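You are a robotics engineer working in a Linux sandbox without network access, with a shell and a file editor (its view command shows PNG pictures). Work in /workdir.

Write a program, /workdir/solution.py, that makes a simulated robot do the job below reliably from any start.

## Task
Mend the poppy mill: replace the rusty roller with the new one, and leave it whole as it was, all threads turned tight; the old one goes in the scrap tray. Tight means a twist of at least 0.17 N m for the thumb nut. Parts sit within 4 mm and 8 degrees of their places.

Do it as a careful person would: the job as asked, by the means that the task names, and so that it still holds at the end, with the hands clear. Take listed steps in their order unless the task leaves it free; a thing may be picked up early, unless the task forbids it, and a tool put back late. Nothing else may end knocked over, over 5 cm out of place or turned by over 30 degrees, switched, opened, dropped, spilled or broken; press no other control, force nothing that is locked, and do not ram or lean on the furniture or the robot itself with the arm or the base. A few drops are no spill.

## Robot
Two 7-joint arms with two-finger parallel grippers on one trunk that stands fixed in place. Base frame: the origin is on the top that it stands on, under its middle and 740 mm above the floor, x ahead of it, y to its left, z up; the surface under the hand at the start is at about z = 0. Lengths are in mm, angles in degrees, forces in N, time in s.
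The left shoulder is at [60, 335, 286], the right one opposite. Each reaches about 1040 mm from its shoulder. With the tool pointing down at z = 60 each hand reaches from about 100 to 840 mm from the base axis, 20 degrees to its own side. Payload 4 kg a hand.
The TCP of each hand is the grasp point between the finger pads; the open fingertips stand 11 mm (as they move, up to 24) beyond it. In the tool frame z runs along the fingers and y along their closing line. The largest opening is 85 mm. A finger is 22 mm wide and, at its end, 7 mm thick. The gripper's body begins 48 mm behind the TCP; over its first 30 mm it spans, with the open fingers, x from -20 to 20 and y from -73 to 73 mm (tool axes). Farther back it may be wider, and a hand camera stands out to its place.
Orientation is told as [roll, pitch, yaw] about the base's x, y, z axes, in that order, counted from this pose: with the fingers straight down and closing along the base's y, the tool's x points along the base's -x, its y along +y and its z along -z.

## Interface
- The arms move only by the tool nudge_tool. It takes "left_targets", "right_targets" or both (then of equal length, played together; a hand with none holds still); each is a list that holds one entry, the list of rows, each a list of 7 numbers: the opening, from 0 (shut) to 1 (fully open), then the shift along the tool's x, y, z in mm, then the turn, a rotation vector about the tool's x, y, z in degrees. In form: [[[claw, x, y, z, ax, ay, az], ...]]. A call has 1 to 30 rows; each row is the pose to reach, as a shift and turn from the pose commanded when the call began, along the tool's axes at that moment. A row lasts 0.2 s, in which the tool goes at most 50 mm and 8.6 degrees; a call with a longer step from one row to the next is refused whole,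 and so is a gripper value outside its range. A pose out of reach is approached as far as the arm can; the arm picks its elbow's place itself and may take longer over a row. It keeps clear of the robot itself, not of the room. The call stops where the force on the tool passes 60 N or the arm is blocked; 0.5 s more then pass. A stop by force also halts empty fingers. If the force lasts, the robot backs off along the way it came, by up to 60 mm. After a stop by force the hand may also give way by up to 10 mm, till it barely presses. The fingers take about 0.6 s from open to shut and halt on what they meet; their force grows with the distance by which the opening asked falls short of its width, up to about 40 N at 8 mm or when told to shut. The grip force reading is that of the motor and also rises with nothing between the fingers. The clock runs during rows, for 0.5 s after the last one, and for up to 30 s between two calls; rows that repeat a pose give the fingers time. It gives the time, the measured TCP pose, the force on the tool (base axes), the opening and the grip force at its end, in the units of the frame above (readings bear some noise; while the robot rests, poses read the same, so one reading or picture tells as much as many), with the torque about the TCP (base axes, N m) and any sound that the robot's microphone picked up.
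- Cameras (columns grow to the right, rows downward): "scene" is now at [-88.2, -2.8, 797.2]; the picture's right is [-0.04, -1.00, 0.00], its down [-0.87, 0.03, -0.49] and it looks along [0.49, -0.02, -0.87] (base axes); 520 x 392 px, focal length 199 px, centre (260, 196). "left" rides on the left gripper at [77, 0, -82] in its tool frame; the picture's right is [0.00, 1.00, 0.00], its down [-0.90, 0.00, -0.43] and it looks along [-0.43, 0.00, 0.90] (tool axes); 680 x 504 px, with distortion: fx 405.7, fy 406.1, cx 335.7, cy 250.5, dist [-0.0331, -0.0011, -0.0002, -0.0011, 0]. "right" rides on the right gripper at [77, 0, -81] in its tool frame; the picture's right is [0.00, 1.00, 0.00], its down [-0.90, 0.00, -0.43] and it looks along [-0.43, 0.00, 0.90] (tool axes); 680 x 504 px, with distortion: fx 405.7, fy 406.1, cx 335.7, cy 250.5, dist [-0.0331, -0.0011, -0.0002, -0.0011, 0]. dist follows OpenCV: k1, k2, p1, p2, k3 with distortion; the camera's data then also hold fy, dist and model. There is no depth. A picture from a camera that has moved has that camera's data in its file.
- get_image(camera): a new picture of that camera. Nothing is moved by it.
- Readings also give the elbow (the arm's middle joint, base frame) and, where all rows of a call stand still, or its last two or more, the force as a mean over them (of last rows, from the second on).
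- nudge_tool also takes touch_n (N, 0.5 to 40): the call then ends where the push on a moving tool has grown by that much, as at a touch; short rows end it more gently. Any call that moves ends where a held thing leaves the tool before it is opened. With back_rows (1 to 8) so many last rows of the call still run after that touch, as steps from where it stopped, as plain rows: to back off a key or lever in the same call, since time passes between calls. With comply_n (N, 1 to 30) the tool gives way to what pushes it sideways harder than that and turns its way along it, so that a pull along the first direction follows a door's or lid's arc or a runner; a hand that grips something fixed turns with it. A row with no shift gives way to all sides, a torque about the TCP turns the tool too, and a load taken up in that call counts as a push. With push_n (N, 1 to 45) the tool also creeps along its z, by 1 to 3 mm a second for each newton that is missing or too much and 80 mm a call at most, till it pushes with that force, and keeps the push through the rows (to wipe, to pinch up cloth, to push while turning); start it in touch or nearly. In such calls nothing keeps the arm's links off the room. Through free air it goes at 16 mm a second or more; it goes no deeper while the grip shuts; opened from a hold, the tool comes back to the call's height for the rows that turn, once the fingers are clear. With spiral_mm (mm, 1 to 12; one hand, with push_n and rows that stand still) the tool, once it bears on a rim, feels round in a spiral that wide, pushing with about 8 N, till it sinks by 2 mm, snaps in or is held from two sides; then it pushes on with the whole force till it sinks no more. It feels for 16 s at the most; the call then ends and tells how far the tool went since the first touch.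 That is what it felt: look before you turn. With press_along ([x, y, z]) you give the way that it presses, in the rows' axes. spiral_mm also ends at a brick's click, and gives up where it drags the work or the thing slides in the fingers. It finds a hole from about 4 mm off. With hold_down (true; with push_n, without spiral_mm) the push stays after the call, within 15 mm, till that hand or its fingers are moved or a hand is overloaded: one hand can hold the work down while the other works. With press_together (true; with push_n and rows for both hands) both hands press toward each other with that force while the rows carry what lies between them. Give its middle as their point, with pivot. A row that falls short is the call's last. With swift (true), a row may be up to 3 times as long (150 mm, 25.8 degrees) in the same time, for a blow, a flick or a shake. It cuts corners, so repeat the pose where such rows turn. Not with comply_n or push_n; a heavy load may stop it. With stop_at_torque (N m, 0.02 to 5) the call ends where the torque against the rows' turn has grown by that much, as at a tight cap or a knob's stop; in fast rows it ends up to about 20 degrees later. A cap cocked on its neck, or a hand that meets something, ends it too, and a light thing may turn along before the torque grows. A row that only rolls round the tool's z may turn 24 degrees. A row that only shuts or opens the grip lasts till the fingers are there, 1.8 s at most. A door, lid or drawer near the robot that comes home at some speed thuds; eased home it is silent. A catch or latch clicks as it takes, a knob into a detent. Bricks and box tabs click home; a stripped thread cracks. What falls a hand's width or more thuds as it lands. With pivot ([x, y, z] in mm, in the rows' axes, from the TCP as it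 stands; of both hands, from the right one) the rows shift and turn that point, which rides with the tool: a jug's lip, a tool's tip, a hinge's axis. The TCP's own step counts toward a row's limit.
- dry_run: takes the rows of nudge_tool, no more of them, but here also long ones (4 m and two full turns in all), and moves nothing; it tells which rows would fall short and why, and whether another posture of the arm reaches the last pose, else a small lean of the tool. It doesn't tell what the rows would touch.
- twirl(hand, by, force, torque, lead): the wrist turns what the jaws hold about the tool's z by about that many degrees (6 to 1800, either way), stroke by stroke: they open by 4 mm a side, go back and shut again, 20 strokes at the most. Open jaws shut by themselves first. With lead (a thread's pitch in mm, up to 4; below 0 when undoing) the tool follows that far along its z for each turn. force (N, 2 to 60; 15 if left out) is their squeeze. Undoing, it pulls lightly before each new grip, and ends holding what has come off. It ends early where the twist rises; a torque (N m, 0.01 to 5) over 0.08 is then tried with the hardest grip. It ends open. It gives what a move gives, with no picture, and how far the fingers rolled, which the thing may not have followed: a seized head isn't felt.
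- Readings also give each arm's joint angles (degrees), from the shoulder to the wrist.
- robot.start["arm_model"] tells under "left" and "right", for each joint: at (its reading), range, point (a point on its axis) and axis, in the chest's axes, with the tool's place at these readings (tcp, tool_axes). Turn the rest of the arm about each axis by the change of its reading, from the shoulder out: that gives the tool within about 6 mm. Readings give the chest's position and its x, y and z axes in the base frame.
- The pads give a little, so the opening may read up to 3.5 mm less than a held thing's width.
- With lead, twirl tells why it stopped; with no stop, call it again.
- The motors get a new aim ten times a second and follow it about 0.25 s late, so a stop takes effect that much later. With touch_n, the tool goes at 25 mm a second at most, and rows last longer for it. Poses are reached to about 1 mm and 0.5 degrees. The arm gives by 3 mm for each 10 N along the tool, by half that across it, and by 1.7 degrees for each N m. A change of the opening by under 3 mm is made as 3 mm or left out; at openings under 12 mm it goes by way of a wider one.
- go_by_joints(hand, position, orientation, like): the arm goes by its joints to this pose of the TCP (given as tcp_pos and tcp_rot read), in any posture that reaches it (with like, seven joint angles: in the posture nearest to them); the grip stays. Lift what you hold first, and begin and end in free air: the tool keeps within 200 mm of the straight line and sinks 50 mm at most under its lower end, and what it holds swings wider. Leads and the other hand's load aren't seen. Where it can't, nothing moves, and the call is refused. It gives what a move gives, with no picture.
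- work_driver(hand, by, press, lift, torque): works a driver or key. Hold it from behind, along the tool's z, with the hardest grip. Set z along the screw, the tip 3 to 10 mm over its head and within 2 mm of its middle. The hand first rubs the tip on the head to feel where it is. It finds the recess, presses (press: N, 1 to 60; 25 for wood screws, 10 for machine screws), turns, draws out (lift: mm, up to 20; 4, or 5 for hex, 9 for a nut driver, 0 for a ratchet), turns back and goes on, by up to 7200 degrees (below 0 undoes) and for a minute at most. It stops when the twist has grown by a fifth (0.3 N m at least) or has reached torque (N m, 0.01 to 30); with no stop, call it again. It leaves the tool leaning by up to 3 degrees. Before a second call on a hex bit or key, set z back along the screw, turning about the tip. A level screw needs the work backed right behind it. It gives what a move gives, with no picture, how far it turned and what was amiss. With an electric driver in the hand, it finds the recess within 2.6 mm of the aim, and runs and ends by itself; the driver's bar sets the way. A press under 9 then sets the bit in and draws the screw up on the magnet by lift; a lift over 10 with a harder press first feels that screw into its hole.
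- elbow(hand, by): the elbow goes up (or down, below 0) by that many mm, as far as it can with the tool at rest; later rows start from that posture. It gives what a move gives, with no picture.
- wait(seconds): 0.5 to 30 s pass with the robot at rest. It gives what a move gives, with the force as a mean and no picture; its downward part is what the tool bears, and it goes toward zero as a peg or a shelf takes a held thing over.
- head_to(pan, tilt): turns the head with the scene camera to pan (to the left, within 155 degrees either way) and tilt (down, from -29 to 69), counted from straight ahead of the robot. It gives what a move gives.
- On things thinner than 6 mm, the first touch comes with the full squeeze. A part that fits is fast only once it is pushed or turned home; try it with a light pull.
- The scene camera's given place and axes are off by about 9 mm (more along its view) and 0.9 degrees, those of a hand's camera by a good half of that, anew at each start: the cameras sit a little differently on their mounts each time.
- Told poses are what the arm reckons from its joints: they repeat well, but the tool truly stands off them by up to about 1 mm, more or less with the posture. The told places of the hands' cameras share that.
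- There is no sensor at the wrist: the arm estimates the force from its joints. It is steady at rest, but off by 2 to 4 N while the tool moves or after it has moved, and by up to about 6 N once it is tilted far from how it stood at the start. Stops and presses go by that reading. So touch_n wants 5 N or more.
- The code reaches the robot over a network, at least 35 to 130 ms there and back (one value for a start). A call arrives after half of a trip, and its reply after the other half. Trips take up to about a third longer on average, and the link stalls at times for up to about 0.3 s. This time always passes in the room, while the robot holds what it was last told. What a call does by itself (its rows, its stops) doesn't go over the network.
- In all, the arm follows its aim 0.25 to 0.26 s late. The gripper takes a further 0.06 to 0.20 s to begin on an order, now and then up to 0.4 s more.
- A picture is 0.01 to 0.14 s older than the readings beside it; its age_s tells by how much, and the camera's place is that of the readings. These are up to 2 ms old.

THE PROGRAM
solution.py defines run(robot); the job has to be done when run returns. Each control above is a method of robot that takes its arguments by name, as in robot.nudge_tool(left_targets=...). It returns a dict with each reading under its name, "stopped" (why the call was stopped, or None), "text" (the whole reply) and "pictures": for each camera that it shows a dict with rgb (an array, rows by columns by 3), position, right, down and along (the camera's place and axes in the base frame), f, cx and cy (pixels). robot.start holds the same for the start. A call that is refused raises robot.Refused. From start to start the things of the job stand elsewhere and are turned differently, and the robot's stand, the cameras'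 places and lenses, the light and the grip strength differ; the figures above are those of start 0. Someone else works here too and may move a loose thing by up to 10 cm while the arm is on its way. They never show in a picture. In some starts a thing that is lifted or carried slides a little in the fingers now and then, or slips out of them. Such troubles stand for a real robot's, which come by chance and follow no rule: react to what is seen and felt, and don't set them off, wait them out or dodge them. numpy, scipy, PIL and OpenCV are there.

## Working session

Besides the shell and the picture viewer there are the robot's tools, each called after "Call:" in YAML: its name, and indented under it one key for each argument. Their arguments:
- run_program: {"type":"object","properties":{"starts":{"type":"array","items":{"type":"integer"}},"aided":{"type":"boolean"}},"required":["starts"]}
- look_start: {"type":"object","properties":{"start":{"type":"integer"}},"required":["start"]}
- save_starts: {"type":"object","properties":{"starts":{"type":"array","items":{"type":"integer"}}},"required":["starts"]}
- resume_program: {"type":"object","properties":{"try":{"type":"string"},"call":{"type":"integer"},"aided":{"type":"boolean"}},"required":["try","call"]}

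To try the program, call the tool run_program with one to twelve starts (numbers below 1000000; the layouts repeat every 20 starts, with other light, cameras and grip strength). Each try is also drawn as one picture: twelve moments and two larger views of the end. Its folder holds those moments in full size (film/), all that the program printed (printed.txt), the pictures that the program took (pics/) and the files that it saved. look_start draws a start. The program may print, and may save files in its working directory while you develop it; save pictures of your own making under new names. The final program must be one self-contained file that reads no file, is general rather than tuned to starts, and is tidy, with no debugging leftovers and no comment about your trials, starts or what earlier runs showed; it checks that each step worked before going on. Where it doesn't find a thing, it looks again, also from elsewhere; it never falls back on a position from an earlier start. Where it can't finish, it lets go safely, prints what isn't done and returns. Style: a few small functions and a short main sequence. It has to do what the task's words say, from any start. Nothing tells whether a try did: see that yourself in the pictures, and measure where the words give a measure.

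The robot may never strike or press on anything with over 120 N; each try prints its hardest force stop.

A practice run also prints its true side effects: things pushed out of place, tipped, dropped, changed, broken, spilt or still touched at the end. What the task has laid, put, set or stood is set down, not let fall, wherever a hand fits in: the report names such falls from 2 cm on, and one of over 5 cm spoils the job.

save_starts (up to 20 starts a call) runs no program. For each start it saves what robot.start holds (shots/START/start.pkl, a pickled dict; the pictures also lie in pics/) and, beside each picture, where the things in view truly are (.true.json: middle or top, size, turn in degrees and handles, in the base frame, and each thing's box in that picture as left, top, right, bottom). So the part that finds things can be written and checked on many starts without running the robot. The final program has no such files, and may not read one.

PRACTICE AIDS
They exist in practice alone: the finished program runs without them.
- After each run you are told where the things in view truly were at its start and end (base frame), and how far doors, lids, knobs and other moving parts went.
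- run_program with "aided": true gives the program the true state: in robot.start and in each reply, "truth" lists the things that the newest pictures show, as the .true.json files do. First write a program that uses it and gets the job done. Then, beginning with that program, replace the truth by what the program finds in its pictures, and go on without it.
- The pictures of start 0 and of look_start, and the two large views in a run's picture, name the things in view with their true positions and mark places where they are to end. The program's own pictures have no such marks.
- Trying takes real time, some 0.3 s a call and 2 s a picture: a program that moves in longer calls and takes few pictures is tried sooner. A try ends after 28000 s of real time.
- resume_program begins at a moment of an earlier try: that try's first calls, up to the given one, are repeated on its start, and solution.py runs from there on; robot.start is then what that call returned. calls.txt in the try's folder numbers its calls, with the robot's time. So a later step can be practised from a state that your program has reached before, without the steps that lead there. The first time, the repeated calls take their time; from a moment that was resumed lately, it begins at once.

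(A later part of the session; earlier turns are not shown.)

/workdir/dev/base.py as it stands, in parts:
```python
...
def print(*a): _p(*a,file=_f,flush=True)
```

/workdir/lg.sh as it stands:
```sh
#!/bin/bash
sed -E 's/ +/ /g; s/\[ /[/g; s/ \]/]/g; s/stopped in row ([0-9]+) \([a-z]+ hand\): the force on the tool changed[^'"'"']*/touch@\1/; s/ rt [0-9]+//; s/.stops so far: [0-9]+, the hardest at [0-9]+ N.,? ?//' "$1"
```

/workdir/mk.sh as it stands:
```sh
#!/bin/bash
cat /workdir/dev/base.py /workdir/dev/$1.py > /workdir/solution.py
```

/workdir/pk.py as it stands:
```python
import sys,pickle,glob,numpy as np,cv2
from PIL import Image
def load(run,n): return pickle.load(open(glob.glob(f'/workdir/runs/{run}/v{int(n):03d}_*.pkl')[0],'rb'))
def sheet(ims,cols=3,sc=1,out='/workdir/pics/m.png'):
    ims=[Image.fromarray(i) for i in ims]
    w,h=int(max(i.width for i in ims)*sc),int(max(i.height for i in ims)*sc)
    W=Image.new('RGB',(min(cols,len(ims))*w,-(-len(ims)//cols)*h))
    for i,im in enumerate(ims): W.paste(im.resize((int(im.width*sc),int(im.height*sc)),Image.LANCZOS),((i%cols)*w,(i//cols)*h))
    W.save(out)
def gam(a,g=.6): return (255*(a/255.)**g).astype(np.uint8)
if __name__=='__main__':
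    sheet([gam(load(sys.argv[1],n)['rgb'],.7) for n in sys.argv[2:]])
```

Call:
run_program:
  starts: [103,104,105,106,108,109,110,111,112,113,116,117]
  aided: true

```text
start 103: the program ran to its end; ended at 131 s after 105 calls; force stops 0; side effects: none; picture: runs/009_start103/film.png
truly, at the start (base frame, mm): poppy mill stand middle [335.0, -67.0, 66.0], turned -69.0 degrees; crank roller middle [360.0, -81.0, 64.0], turned -69.0 degrees; roller middle [394.0, 252.0, 31.0], turned -107.0 degrees; bearing bridge middle [335.0, -67.0, 94.0], turned -69.0 degrees; poppy hopper middle [335.0, -67.0, 141.0], turned -69.0 degrees; thumb nut middle [321.0, -28.0, 114.0], turned -69.0 degrees; thumb nut middle [350.0, -105.0, 114.0], turned -69.0 degrees; rusty roller middle [319.0, -73.0, 76.0], turned -69.0 degrees; scrap tray top [330.0, -279.0, 18.0], turned -91.0 degrees; poppy mill board middle [334.0, -14.0, 17.0], turned -91.0 degrees; scrap tray middle [330.0, -279.0, 25.0], turned -91.0 degrees; poppy mill leaflet middle [635.0, 0.0, 133.0], turned -90.0 degrees
truly, at the end (base frame, mm): poppy mill stand middle [335.0, -67.0, 66.0], turned -69.0 degrees; crank roller middle [360.0, -81.0, 64.0], turned -69.0 degrees; roller middle [398.0, 252.0, 31.0], turned -107.0 degrees; bearing bridge middle [335.0, -67.0, 94.0], turned -69.0 degrees; poppy hopper middle [436.0, -278.0, 58.0], turned -69.0 degrees; thumb nut middle [321.0, -28.0, 114.0], turned -69.0 degrees; thumb nut middle [350.0, -105.0, 114.0], turned -69.0 degrees; rusty roller middle [318.0, -73.0, 76.0], turned -69.0 degrees; scrap tray top [330.0, -279.0, 18.0], turned -91.0 degrees; scrap tray middle [330.0, -279.0, 25.0], turned -91.0 degrees; poppy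 mill board middle [334.0, -14.0, 17.0], turned -91.0 degrees; poppy mill leaflet middle [635.0, 0.0, 133.0], turned -90.0 degrees

start 104: the program ran to its end; ended at 132 s after 105 calls; force stops 0; side effects: none; picture: runs/009_start104/film.png
truly, at the start (base frame, mm): poppy mill stand middle [375.0, -76.0, 66.0], turned -100.0 degrees; crank roller middle [389.0, -101.0, 64.0], turned -100.0 degrees; roller middle [365.0, 290.0, 31.0], turned -138.0 degrees; bearing bridge middle [375.0, -76.0, 94.0], turned -100.0 degrees; poppy hopper middle [375.0, -76.0, 141.0], turned -100.0 degrees; thumb nut middle [383.0, -36.0, 114.0], turned -100.0 degrees; thumb nut middle [368.0, -116.0, 114.0], turned -100.0 degrees; rusty roller middle [358.0, -73.0, 76.0], turned -100.0 degrees; scrap tray top [354.0, -296.0, 18.0], turned -90.0 degrees; scrap tray middle [354.0, -296.0, 25.0], turned -90.0 degrees; poppy mill board middle [354.0, -31.0, 17.0], turned -90.0 degrees; poppy mill leaflet middle [635.0, 0.0, 133.0], turned -90.0 degrees
truly, at the end (base frame, mm): poppy mill stand middle [375.0, -76.0, 66.0], turned -100.0 degrees; crank roller middle [389.0, -101.0, 64.0], turned -100.0 degrees; roller middle [370.0, 286.0, 31.0], turned -138.0 degrees; bearing bridge middle [375.0, -76.0, 94.0], turned -100.0 degrees; poppy hopper middle [462.0, -295.0, 58.0], turned -100.0 degrees; thumb nut middle [383.0, -36.0, 114.0], turned -100.0 degrees; thumb nut middle [368.0, -116.0, 114.0], turned -100.0 degrees; rusty roller middle [357.0, -73.0, 76.0], turned -100.0 degrees; scrap tray top [354.0, -296.0, 18.0], turned -90.0 degrees; scrap tray middle [354.0, -296.0, 25.0], turned -90.0 degrees; poppy mill board middle [354.0, -31.0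, 17.0], turned -90.0 degrees; poppy mill leaflet middle [635.0, 0.0, 133.0], turned -90.0 degrees

start 105: the program ran to its end; ended at 134 s after 105 calls; force stops 0; side effects: none; picture: runs/009_start105/film.png
truly, at the start (base frame, mm): poppy mill stand middle [378.0, 24.0, 66.0], turned -84.0 degrees; crank roller middle [398.0, 3.0, 64.0], turned -84.0 degrees; roller middle [256.0, 202.0, 31.0], turned 77.0 degrees; bearing bridge middle [378.0, 24.0, 94.0], turned -84.0 degrees; poppy hopper middle [378.0, 24.0, 141.0], turned -84.0 degrees; thumb nut middle [374.0, 64.0, 114.0], turned -84.0 degrees; thumb nut middle [382.0, -17.0, 114.0], turned -84.0 degrees; rusty roller middle [360.0, 22.0, 76.0], turned -84.0 degrees; scrap tray top [301.0, -226.0, 18.0], turned -91.0 degrees; poppy mill leaflet middle [585.0, 50.0, 133.0], turned -90.0 degrees; scrap tray middle [301.0, -226.0, 25.0], turned -91.0 degrees; poppy mill board middle [304.0, 39.0, 17.0], turned -91.0 degrees
truly, at the end (base frame, mm): poppy mill stand middle [378.0, 24.0, 66.0], turned -84.0 degrees; crank roller middle [398.0, 3.0, 64.0], turned -84.0 degrees; roller middle [254.0, 203.0, 31.0], turned 77.0 degrees; bearing bridge middle [378.0, 24.0, 94.0], turned -84.0 degrees; poppy hopper middle [406.0, -226.0, 58.0], turned -84.0 degrees; thumb nut middle [374.0, 64.0, 114.0], turned -84.0 degrees; thumb nut middle [382.0, -17.0, 114.0], turned -84.0 degrees; rusty roller middle [361.0, 22.0, 76.0], turned -84.0 degrees; scrap tray top [301.0, -226.0, 18.0], turned -91.0 degrees; scrap tray middle [301.0, -226.0, 25.0], turned -91.0 degrees; poppy mill board middle [304.0, 39.0, 17.0], turned -91.0 degrees; poppy mill leaflet middle [585.0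, 50.0, 133.0], turned -90.0 degrees

start 106: the program ran to its end; ended at 138 s after 105 calls; force stops 0; side effects: none; picture: runs/009_start106/film.png
truly, at the start (base frame, mm): poppy mill stand middle [277.0, -53.0, 66.0], turned -108.0 degrees; crank roller middle [287.0, -79.0, 64.0], turned -108.0 degrees; roller middle [321.0, 251.0, 31.0], turned 170.0 degrees; bearing bridge middle [277.0, -53.0, 94.0], turned -108.0 degrees; poppy hopper middle [277.0, -53.0, 141.0], turned -108.0 degrees; thumb nut middle [290.0, -14.0, 114.0], turned -108.0 degrees; thumb nut middle [265.0, -92.0, 114.0], turned -108.0 degrees; rusty roller middle [260.0, -47.0, 76.0], turned -108.0 degrees; scrap tray top [331.0, -344.0, 18.0], turned -91.0 degrees; scrap tray middle [331.0, -344.0, 25.0], turned -91.0 degrees; poppy mill leaflet middle [624.0, -83.0, 133.0], turned -89.0 degrees; poppy mill board middle [334.0, -79.0, 17.0], turned -91.0 degrees
truly, at the end (base frame, mm): poppy mill stand middle [277.0, -53.0, 66.0], turned -108.0 degrees; crank roller middle [287.0, -79.0, 64.0], turned -108.0 degrees; roller middle [320.0, 247.0, 31.0], turned 170.0 degrees; bearing bridge middle [277.0, -53.0, 94.0], turned -108.0 degrees; poppy hopper middle [436.0, -343.0, 58.0], turned -108.0 degrees; thumb nut middle [290.0, -14.0, 114.0], turned -108.0 degrees; thumb nut middle [265.0, -92.0, 114.0], turned -108.0 degrees; rusty roller middle [261.0, -47.0, 76.0], turned -108.0 degrees; scrap tray top [331.0, -344.0, 18.0], turned -91.0 degrees; scrap tray middle [331.0, -344.0, 25.0], turned -91.0 degrees; poppy mill leaflet middle [624.0, -83.0, 133.0], turned -89.0 degrees; poppy mill board middle [334.0, -79.0, 17.0], turned -91.0 degrees

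start 108: the program ran to its end; ended at 132 s after 105 calls; force stops 0; side effects: none; picture: runs/009_start108/film.png
truly, at the start (base frame, mm): poppy mill stand middle [346.0, -15.0, 66.0], turned -106.0 degrees; crank roller middle [357.0, -41.0, 64.0], turned -106.0 degrees; roller middle [382.0, 283.0, 31.0], turned 73.0 degrees; bearing bridge middle [346.0, -15.0, 94.0], turned -106.0 degrees; poppy hopper middle [346.0, -15.0, 141.0], turned -106.0 degrees; thumb nut middle [357.0, 25.0, 114.0], turned -106.0 degrees; thumb nut middle [335.0, -54.0, 114.0], turned -106.0 degrees; rusty roller middle [329.0, -10.0, 76.0], turned -106.0 degrees; scrap tray top [314.0, -261.0, 18.0], turned -92.0 degrees; poppy mill board middle [325.0, 4.0, 17.0], turned -92.0 degrees; poppy mill leaflet middle [624.0, -55.0, 133.0], turned -89.0 degrees; scrap tray middle [314.0, -261.0, 25.0], turned -92.0 degrees
truly, at the end (base frame, mm): poppy mill stand middle [346.0, -15.0, 66.0], turned -106.0 degrees; crank roller middle [357.0, -41.0, 64.0], turned -106.0 degrees; roller middle [387.0, 282.0, 31.0], turned 73.0 degrees; bearing bridge middle [346.0, -15.0, 94.0], turned -106.0 degrees; poppy hopper middle [421.0, -260.0, 58.0], turned -106.0 degrees; thumb nut middle [357.0, 25.0, 114.0], turned -106.0 degrees; thumb nut middle [335.0, -54.0, 114.0], turned -106.0 degrees; rusty roller middle [328.0, -10.0, 76.0], turned -106.0 degrees; scrap tray top [314.0, -261.0, 18.0], turned -92.0 degrees; scrap tray middle [314.0, -261.0, 25.0], turned -92.0 degrees; poppy mill leaflet middle [624.0, -55.0, 133.0], turned -89.0 degrees; poppy mill board middle [325.0, 4.0, 17.0], turned -92.0 degrees

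start 109: the program ran to its end; ended at 131 s after 105 calls; force stops 0; side effects: none; picture: runs/009_start109/film.png
truly, at the start (base frame, mm): poppy mill stand middle [343.0, -100.0, 66.0], turned -110.0 degrees; crank roller middle [351.0, -127.0, 64.0], turned -110.0 degrees; roller middle [313.0, 212.0, 31.0], turned -100.0 degrees; bearing bridge middle [343.0, -100.0, 94.0], turned -110.0 degrees; poppy hopper middle [343.0, -100.0, 141.0], turned -110.0 degrees; thumb nut middle [357.0, -62.0, 114.0], turned -110.0 degrees; rusty roller middle [326.0, -94.0, 76.0], turned -110.0 degrees; scrap tray top [360.0, -315.0, 18.0], turned -90.0 degrees; scrap tray middle [360.0, -315.0, 25.0], turned -90.0 degrees; poppy mill leaflet middle [635.0, -50.0, 133.0], turned -90.0 degrees; poppy mill board middle [360.0, -50.0, 17.0], turned -90.0 degrees
truly, at the end (base frame, mm): poppy mill stand middle [343.0, -100.0, 66.0], turned -110.0 degrees; crank roller middle [351.0, -127.0, 64.0], turned -110.0 degrees; roller middle [318.0, 212.0, 31.0], turned -100.0 degrees; bearing bridge middle [343.0, -100.0, 94.0], turned -110.0 degrees; poppy hopper middle [463.0, -316.0, 58.0], turned -110.0 degrees; thumb nut middle [357.0, -62.0, 114.0], turned -110.0 degrees; thumb nut middle [328.0, -139.0, 114.0], turned -110.0 degrees; rusty roller middle [326.0, -94.0, 76.0], turned -110.0 degrees; scrap tray top [360.0, -315.0, 18.0], turned -90.0 degrees; scrap tray middle [360.0, -315.0, 25.0], turned -90.0 degrees; poppy mill leaflet middle [635.0, -50.0, 133.0], turned -90.0 degrees; poppy mill board middle [360.0, -50.0, 17.0], turned -90.0 degrees

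start 110: the program ran to its end; ended at 131 s after 105 calls; force stops 0; side effects: none; picture: runs/009_start110/film.png
truly, at the start (base frame, mm): poppy mill stand middle [397.0, -30.0, 66.0], turned -63.0 degrees; crank roller middle [423.0, -42.0, 64.0], turned -63.0 degrees; roller middle [429.0, 136.0, 31.0], turned -170.0 degrees; bearing bridge middle [397.0, -30.0, 94.0], turned -63.0 degrees; poppy hopper middle [397.0, -30.0, 141.0], turned -63.0 degrees; thumb nut middle [378.0, 7.0, 114.0], turned -63.0 degrees; thumb nut middle [415.0, -66.0, 114.0], turned -63.0 degrees; rusty roller middle [381.0, -38.0, 76.0], turned -63.0 degrees; scrap tray top [313.0, -351.0, 18.0], turned -94.0 degrees; scrap tray middle [313.0, -351.0, 25.0], turned -94.0 degrees; poppy mill board middle [331.0, -86.0, 17.0], turned -94.0 degrees; poppy mill leaflet middle [635.0, -100.0, 133.0], turned -90.0 degrees
truly, at the end (base frame, mm): poppy mill stand middle [397.0, -30.0, 66.0], turned -63.0 degrees; crank roller middle [423.0, -42.0, 64.0], turned -63.0 degrees; roller middle [431.0, 130.0, 31.0], turned -170.0 degrees; bearing bridge middle [397.0, -30.0, 94.0], turned -63.0 degrees; poppy hopper middle [422.0, -351.0, 58.0], turned -63.0 degrees; thumb nut middle [378.0, 7.0, 114.0], turned -63.0 degrees; thumb nut middle [415.0, -66.0, 114.0], turned -63.0 degrees; rusty roller middle [380.0, -38.0, 76.0], turned -63.0 degrees; scrap tray top [313.0, -351.0, 18.0], turned -94.0 degrees; scrap tray middle [313.0, -351.0, 25.0], turned -94.0 degrees; poppy mill board middle [331.0, -86.0, 17.0], turned -94.0 degrees; poppy mill leaflet middle [635.0, -100.0, 133.0], turned -90.0 degrees

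start 111: the program ran to its end; ended at 136 s after 105 calls; force stops 0; side effects: none; picture: runs/009_start111/film.png
truly, at the start (base frame, mm): poppy mill stand middle [302.0, -93.0, 66.0], turned -50.0 degrees; crank roller middle [330.0, -99.0, 64.0], turned -50.0 degrees; roller middle [331.0, 310.0, 31.0], turned -3.0 degrees; bearing bridge middle [302.0, -93.0, 94.0], turned -50.0 degrees; poppy hopper middle [302.0, -93.0, 141.0], turned -50.0 degrees; thumb nut middle [276.0, -62.0, 114.0], turned -50.0 degrees; thumb nut middle [328.0, -125.0, 114.0], turned -50.0 degrees; rusty roller middle [289.0, -105.0, 76.0], turned -50.0 degrees; scrap tray top [301.0, -283.0, 18.0], turned -90.0 degrees; scrap tray middle [301.0, -283.0, 25.0], turned -90.0 degrees; poppy mill board middle [300.0, -18.0, 17.0], turned -90.0 degrees; poppy mill leaflet middle [586.0, -65.0, 133.0], turned -91.0 degrees
truly, at the end (base frame, mm): poppy mill stand middle [302.0, -93.0, 66.0], turned -50.0 degrees; crank roller middle [330.0, -99.0, 64.0], turned -50.0 degrees; roller middle [333.0, 315.0, 31.0], turned -3.0 degrees; bearing bridge middle [302.0, -93.0, 94.0], turned -50.0 degrees; poppy hopper middle [406.0, -283.0, 58.0], turned -50.0 degrees; thumb nut middle [276.0, -62.0, 114.0], turned -50.0 degrees; thumb nut middle [328.0, -125.0, 114.0], turned -50.0 degrees; rusty roller middle [288.0, -105.0, 76.0], turned -50.0 degrees; scrap tray top [301.0, -283.0, 18.0], turned -90.0 degrees; scrap tray middle [301.0, -283.0, 25.0], turned -90.0 degrees; poppy mill leaflet middle [586.0, -65.0, 133.0], turned -91.0 degrees; poppy mill board middle [300.0, -18.0, 17.0], turned -90.0 degrees

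start 112: the program ran to its end; ended at 129 s after 105 calls; force stops 0; side effects: none; picture: runs/009_start112/film.png
truly, at the start (base frame, mm): poppy mill stand middle [275.0, -22.0, 66.0], turned -44.0 degrees; crank roller middle [303.0, -25.0, 64.0], turned -44.0 degrees; roller middle [350.0, 319.0, 31.0], turned 110.0 degrees; bearing bridge middle [275.0, -22.0, 94.0], turned -44.0 degrees; poppy hopper middle [275.0, -22.0, 141.0], turned -44.0 degrees; thumb nut middle [245.0, 6.0, 114.0], turned -44.0 degrees; rusty roller middle [263.0, -35.0, 76.0], turned -44.0 degrees; scrap tray top [310.0, -215.0, 18.0], turned -90.0 degrees; scrap tray middle [310.0, -215.0, 25.0], turned -90.0 degrees; poppy mill board middle [310.0, 50.0, 17.0], turned -90.0 degrees; poppy mill leaflet middle [585.0, 50.0, 133.0], turned -90.0 degrees
truly, at the end (base frame, mm): poppy mill stand middle [275.0, -22.0, 66.0], turned -44.0 degrees; crank roller middle [303.0, -25.0, 64.0], turned -44.0 degrees; roller middle [357.0, 320.0, 31.0], turned 111.0 degrees; bearing bridge middle [275.0, -22.0, 94.0], turned -44.0 degrees; poppy hopper middle [416.0, -215.0, 58.0], turned -44.0 degrees; thumb nut middle [245.0, 6.0, 114.0], turned -44.0 degrees; thumb nut middle [304.0, -51.0, 114.0], turned -44.0 degrees; rusty roller middle [262.0, -35.0, 76.0], turned -44.0 degrees; scrap tray top [310.0, -215.0, 18.0], turned -90.0 degrees; scrap tray middle [310.0, -215.0, 25.0], turned -90.0 degrees; poppy mill leaflet middle [585.0, 50.0, 133.0], turned -90.0 degrees; poppy mill board middle [310.0, 50.0, 17.0], turned -90.0 degrees

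start 113: the program ran to its end; ended at 140 s after 105 calls; force stops 0; side effects: none; picture: runs/009_start113/film.png
truly, at the start (base frame, mm): poppy mill stand middle [252.0, 135.0, 66.0], turned -65.0 degrees; crank roller middle [278.0, 122.0, 64.0], turned -65.0 degrees; roller middle [386.0, 361.0, 31.0], turned -113.0 degrees; bearing bridge middle [252.0, 135.0, 94.0], turned -65.0 degrees; poppy hopper middle [252.0, 135.0, 141.0], turned -65.0 degrees; rusty roller middle [236.0, 127.0, 76.0], turned -65.0 degrees; scrap tray top [315.0, -128.0, 18.0], turned -91.0 degrees; poppy mill leaflet middle [623.0, 92.0, 133.0], turned -86.0 degrees; scrap tray middle [315.0, -128.0, 25.0], turned -91.0 degrees; poppy mill board middle [321.0, 137.0, 17.0], turned -91.0 degrees
truly, at the end (base frame, mm): poppy mill stand middle [252.0, 135.0, 66.0], turned -65.0 degrees; crank roller middle [278.0, 122.0, 64.0], turned -65.0 degrees; roller middle [392.0, 360.0, 31.0], turned -113.0 degrees; bearing bridge middle [252.0, 135.0, 94.0], turned -65.0 degrees; poppy hopper middle [421.0, -127.0, 58.0], turned -65.0 degrees; thumb nut middle [235.0, 172.0, 114.0], turned -65.0 degrees; thumb nut middle [269.0, 98.0, 114.0], turned -65.0 degrees; rusty roller middle [235.0, 127.0, 76.0], turned -65.0 degrees; scrap tray top [315.0, -128.0, 18.0], turned -91.0 degrees; scrap tray middle [315.0, -128.0, 25.0], turned -91.0 degrees; poppy mill leaflet middle [623.0, 92.0, 133.0], turned -86.0 degrees; poppy mill board middle [321.0, 137.0, 17.0], turned -91.0 degrees

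start 116: the program ran to its end; ended at 135 s after 105 calls; force stops 0; side effects: none; picture: runs/009_start116/film.png
truly, at the start (base frame, mm): poppy mill stand middle [266.0, -103.0, 66.0], turned -109.0 degrees; crank roller middle [276.0, -131.0, 64.0], turned -109.0 degrees; roller middle [370.0, 189.0, 31.0], turned -103.0 degrees; bearing bridge middle [266.0, -103.0, 94.0], turned -109.0 degrees; poppy hopper middle [266.0, -103.0, 141.0], turned -109.0 degrees; thumb nut middle [253.0, -142.0, 114.0], turned -109.0 degrees; rusty roller middle [249.0, -98.0, 76.0], turned -109.0 degrees; scrap tray top [330.0, -326.0, 18.0], turned -88.0 degrees; poppy mill leaflet middle [634.0, -57.0, 133.0], turned -89.0 degrees; scrap tray middle [330.0, -326.0, 25.0], turned -88.0 degrees; poppy mill board middle [321.0, -61.0, 17.0], turned -88.0 degrees
truly, at the end (base frame, mm): poppy mill stand middle [266.0, -103.0, 66.0], turned -109.0 degrees; crank roller middle [276.0, -131.0, 64.0], turned -109.0 degrees; roller middle [376.0, 187.0, 31.0], turned -103.0 degrees; bearing bridge middle [266.0, -103.0, 94.0], turned -109.0 degrees; poppy hopper middle [435.0, -329.0, 58.0], turned -109.0 degrees; thumb nut middle [279.0, -65.0, 114.0], turned -109.0 degrees; thumb nut middle [253.0, -142.0, 114.0], turned -109.0 degrees; rusty roller middle [250.0, -98.0, 76.0], turned -109.0 degrees; scrap tray top [330.0, -326.0, 18.0], turned -88.0 degrees; scrap tray middle [330.0, -326.0, 25.0], turned -88.0 degrees; poppy mill board middle [321.0, -61.0, 17.0], turned -88.0 degrees; poppy mill leaflet middle [634.0, -57.0, 133.0], turned -89.0 degrees

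start 117: the program ran to its end; ended at 126 s after 101 calls; force stops 0; side effects: none; picture: runs/009_start117/film.png
truly, at the start (base frame, mm): poppy mill stand middle [329.0, -165.0, 66.0], turned -59.0 degrees; crank roller middle [356.0, -175.0, 64.0], turned -59.0 degrees; roller middle [421.0, 155.0, 31.0], turned -78.0 degrees; bearing bridge middle [329.0, -165.0, 94.0], turned -59.0 degrees; poppy hopper middle [329.0, -165.0, 141.0], turned -59.0 degrees; thumb nut middle [308.0, -130.0, 114.0], turned -59.0 degrees; thumb nut middle [350.0, -200.0, 114.0], turned -59.0 degrees; rusty roller middle [314.0, -174.0, 76.0], turned -59.0 degrees; scrap tray top [343.0, -356.0, 18.0], turned -90.0 degrees; poppy mill leaflet middle [635.0, -100.0, 133.0], turned -90.0 degrees; poppy mill board middle [341.0, -91.0, 17.0], turned -90.0 degrees; scrap tray middle [343.0, -356.0, 25.0], turned -90.0 degrees
truly, at the end (base frame, mm): poppy mill stand middle [329.0, -165.0, 66.0], turned -59.0 degrees; crank roller middle [356.0, -175.0, 64.0], turned -59.0 degrees; roller middle [425.0, 140.0, 31.0], turned -77.0 degrees; bearing bridge middle [329.0, -165.0, 94.0], turned -59.0 degrees; poppy hopper middle [449.0, -356.0, 58.0], turned -59.0 degrees; thumb nut middle [308.0, -130.0, 114.0], turned -59.0 degrees; thumb nut middle [350.0, -200.0, 114.0], turned -59.0 degrees; rusty roller middle [314.0, -174.0, 76.0], turned -59.0 degrees; scrap tray top [343.0, -356.0, 18.0], turned -90.0 degrees; scrap tray middle [343.0, -356.0, 25.0], turned -90.0 degrees; poppy mill leaflet middle [635.0, -100.0, 133.0], turned -90.0 degrees; poppy mill board middle [341.0, -91.0, 17.0], turned -90.0 degrees
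```

```bash
cd /workdir; ls -l --time-style=+%T runs/009*/solution.py | awk '{print $6}' | tr '\n' ' '; ls -l --time-style=+%T runs/009*/log.txt | awk '{print $6}' | tr '\n' ' '; echo; for d in runs/009*; do echo $d; ./lg.sh $d/log.txt | grep -E '^(MOVED|LOST|REFUSED|REACH| TRUE)' | cut -c1-330 | head -5; done; ./lg.sh runs/009_start103/log.txt | grep '^go' | sed -E 's/ o .* J / J /' | head -12
```

```text
18:02:29 18:02:28 18:00:58 18:01:37 18:02:27 18:01:42 18:02:29 18:00:58 18:00:58 18:01:39 18:01:38 18:00:58 18:06:11 18:06:17 18:04:56 18:05:36 18:06:13 18:05:34 18:06:10 18:05:04 18:05:00 18:05:39 18:05:37 18:04:51 
runs/009_start103
runs/009_start104
runs/009_start105
runs/009_start106
runs/009_start108
runs/009_start109
runs/009_start110
runs/009_start111
runs/009_start112
runs/009_start113
runs/009_start116
runs/009_start117
LOST l t 59.7 [420.9 153.2 107.3] [0.0, 0.1, -168.1] o 8.3 g 2.4 F [-0.6 0.2 -2.1] T [-0.26 -0.09 0.17] J [28 28 3 112 -2 40 -36] ['stopped in row 2 (left hand): the held thing left the tool; the commanded pose is now the ']
 TRUE roller [([425.0, 140.0, 31.0], -77.0, 1, [14.0, 48.0])]
go [380 -450 330] -180 r t 7.4 [380.3 -450.4 329.7] [-0.2, -0.1, 179.8] J [-21 5 0 97 0 78 21] 
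go [335. -67. 270.] 34 l t 10.4 [335.2 -67.2 269.8] [0.0, -0.1, 34.3] J [62 25 10 81 -4 74 94] 
go [335. -67. 270.] 124 l t 15.6 [335.1 -66.9 269.7] [0.3, 0.0, 124.2] J [68 26 21 81 -10 75 9] 
go [335. -67. 270.] 214 l t 21.1 [335. -67.2 269.7] [0.1, -0.1, -145.5] J [66 26 17 81 -8 74 -83] 
go [424. 232. 280.] 180 l t 25.4 [424.3 232.5 280.] [0.3, 0.0, -179.8] J [15 11 1 99 0 70 -14] 
go [394. 252. 160.] 163 l t 27.5 [393.9 251.9 159.4] [0.0, 0.2, 162.9] J [4 17 -12 118 5 45 -1] 
go [380 450 300] 180 l t 70.3 [380. 450.9 300.3] [0.2, 0.0, 180.0] J [-18 6 3 102 0 73 21] 
go [360. -279. 280.] 180 r t 72.7 [359.7 -278.5 279.8] [-0.1, -0.1, 179.9] J [-4 2 -14 110 0 68 -10] 
go [335. -67. 270.] 134 r t 77.5 [334.5 -66.8 270.] [0.1, 0.0, 134.2] J [46 12 3 100 -1 68 -89] 
go [335. -67. 270.] 224 r t 82.8 [335.2 -67. 269.7] [0.0, 0.0, -135.6] J [41 12 -3 100 1 68 0] 
go [335. -67. 270.] 314 r t 88.2 [335.2 -67.3 269.9] [0.2, 0.0, -45.9] J [41 12 -3 100 1 68 90] 
go [335. -67. 260.] -69 r t 90.2 [335.4 -66.9 260.] [0.1, 0.0, -68.9] J [43 13 0 101 0 66 68] 
```

```bash
cd /workdir; python3 - <<'E'
import glob,re
for d in sorted(glob.glob('runs/009*')):
    prev=None
    for l in open(d+'/log.txt'):
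        if not l.startswith('ST'): continue
        m=re.search(r'\[\(\[(.*?)\], (.*?), (.*?)\)',l)
        if not m: print(d,l); continue
        v=[float(x) for x in m[1].split(',')]+[float(m[2]),float(m[3])]
        if ' grip ' not in l and prev and max(abs(a-b) for a,b in zip(v,prev))>=2 and not (max(abs(a-b) for a,b in zip(v[:4],prev))<2 and 'roller' in l): print(d[-3:],prev,l.strip()[:120])
        prev=v
E
grep ST runs/009_start117/log.txt | head -20 | cut -c1-90
```

```text
105 [0.0, -0.0, 41.0, 0.0, 0.0] ST poppy hopper 3 101.2 z 224.5 o 57.6 [([-0.0, -0.0, 39.0], 0, 0)]
108 [-0.0, -1.0, 31.0, 0.0, 16.0] ST roller 2 47.2 z 121.6 o 40.0 [([0.0, 1.0, 32.0], 0, 16)]
111 [-1.0, -1.0, 41.0, 0.0, 0.0] ST poppy hopper 1 99.7 z 226.0 o 57.5 [([-1.0, -0.0, 45.0], 0, 1)]
116 [1.0, 0.0, 40.0, 0.0, 0.0] ST poppy hopper 2 115.2 z 157.3 o 57.7 [([-1.0, -0.0, 40.0], 0, 0)]
117 [-0.0, -0.0, 31.0, 0.0, 2.0] ST roller 1 59.7 z 107.3 o 8.3 [([1.0, 14.0, 76.0], 1, 1)] stopped in row 2 (left hand): the held thing left the tool; t
ST roller grip 31.7 z 62.4 o 40.0 [([-1.0, 1.0, 31.0], 0, 0)] 
ST roller 0 32.7 z 76.8 o 40.0 [([-0.0, 0.0, 32.0], 0, 0)] 
ST roller 1 33.7 z 106.8 o 40.0 [([-1.0, 1.0, 32.0], 0, 0)] 
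ST roller 2 34.7 z 122.3 o 40.0 [([-1.0, 1.0, 31.0], 0, 0)] 
ST roller 3 35.6 z 106.9 o 40.0 [([-1.0, 1.0, 32.0], 0, 0)] 
ST roller 4 36.6 z 67.1 o 40.0 [([-1.0, 1.0, 31.0], 0, 0)] 
ST roller grip 44.4 z 62.2 o 40.0 [([0.0, 1.0, 31.0], 1, 16)] 
ST roller 0 45.4 z 76.8 o 40.0 [([-0.0, 1.0, 31.0], 0, 15)] 
ST roller 1 46.3 z 107.2 o 40.0 [([-0.0, 1.0, 31.0], 1, 16)] 
ST roller 2 47.3 z 122.1 o 40.0 [([0.0, 1.0, 31.0], 1, 16)] 
ST roller 3 48.3 z 106.4 o 40.0 [([-0.0, 0.0, 31.0], 0, 16)] 
ST roller 4 49.3 z 67.8 o 40.0 [([0.0, 1.0, 31.0], 0, 16)] 
ST roller grip 57.5 z 62.7 o 40.0 [([1.0, 1.0, 32.0], 0, 2)] 
ST roller 0 58.6 z 76.4 o 40.0 [([-0.0, -0.0, 31.0], 0, 2)] 
ST roller 1 59.7 z 107.3 o 8.3 [([1.0, 14.0, 76.0], 1, 1)] stopped in row 2 (left hand): t
LOST l t 59.7 rt 110 [420.9 153.2 107.3] [0.0, 0.1, -168.1] o 8.3 g 2.4 F [-0.6  0.2 -2.1]
ST poppy hopper grip 88.9 z 180.3 o 57.7 [([0.0, 0.0, 39.0], 0, 0)] 
ST poppy hopper 0 90.2 z 196.0 o 57.7 [([0.0, -0.0, 40.0], 0, 1)] 
ST poppy hopper 1 91.2 z 225.2 o 57.7 [([0.0, -0.0, 40.0], 0, 0)] 
ST poppy hopper 2 93.0 z 239.6 o 57.7 [([0.0, 1.0, 40.0], 0, 0)] 
```

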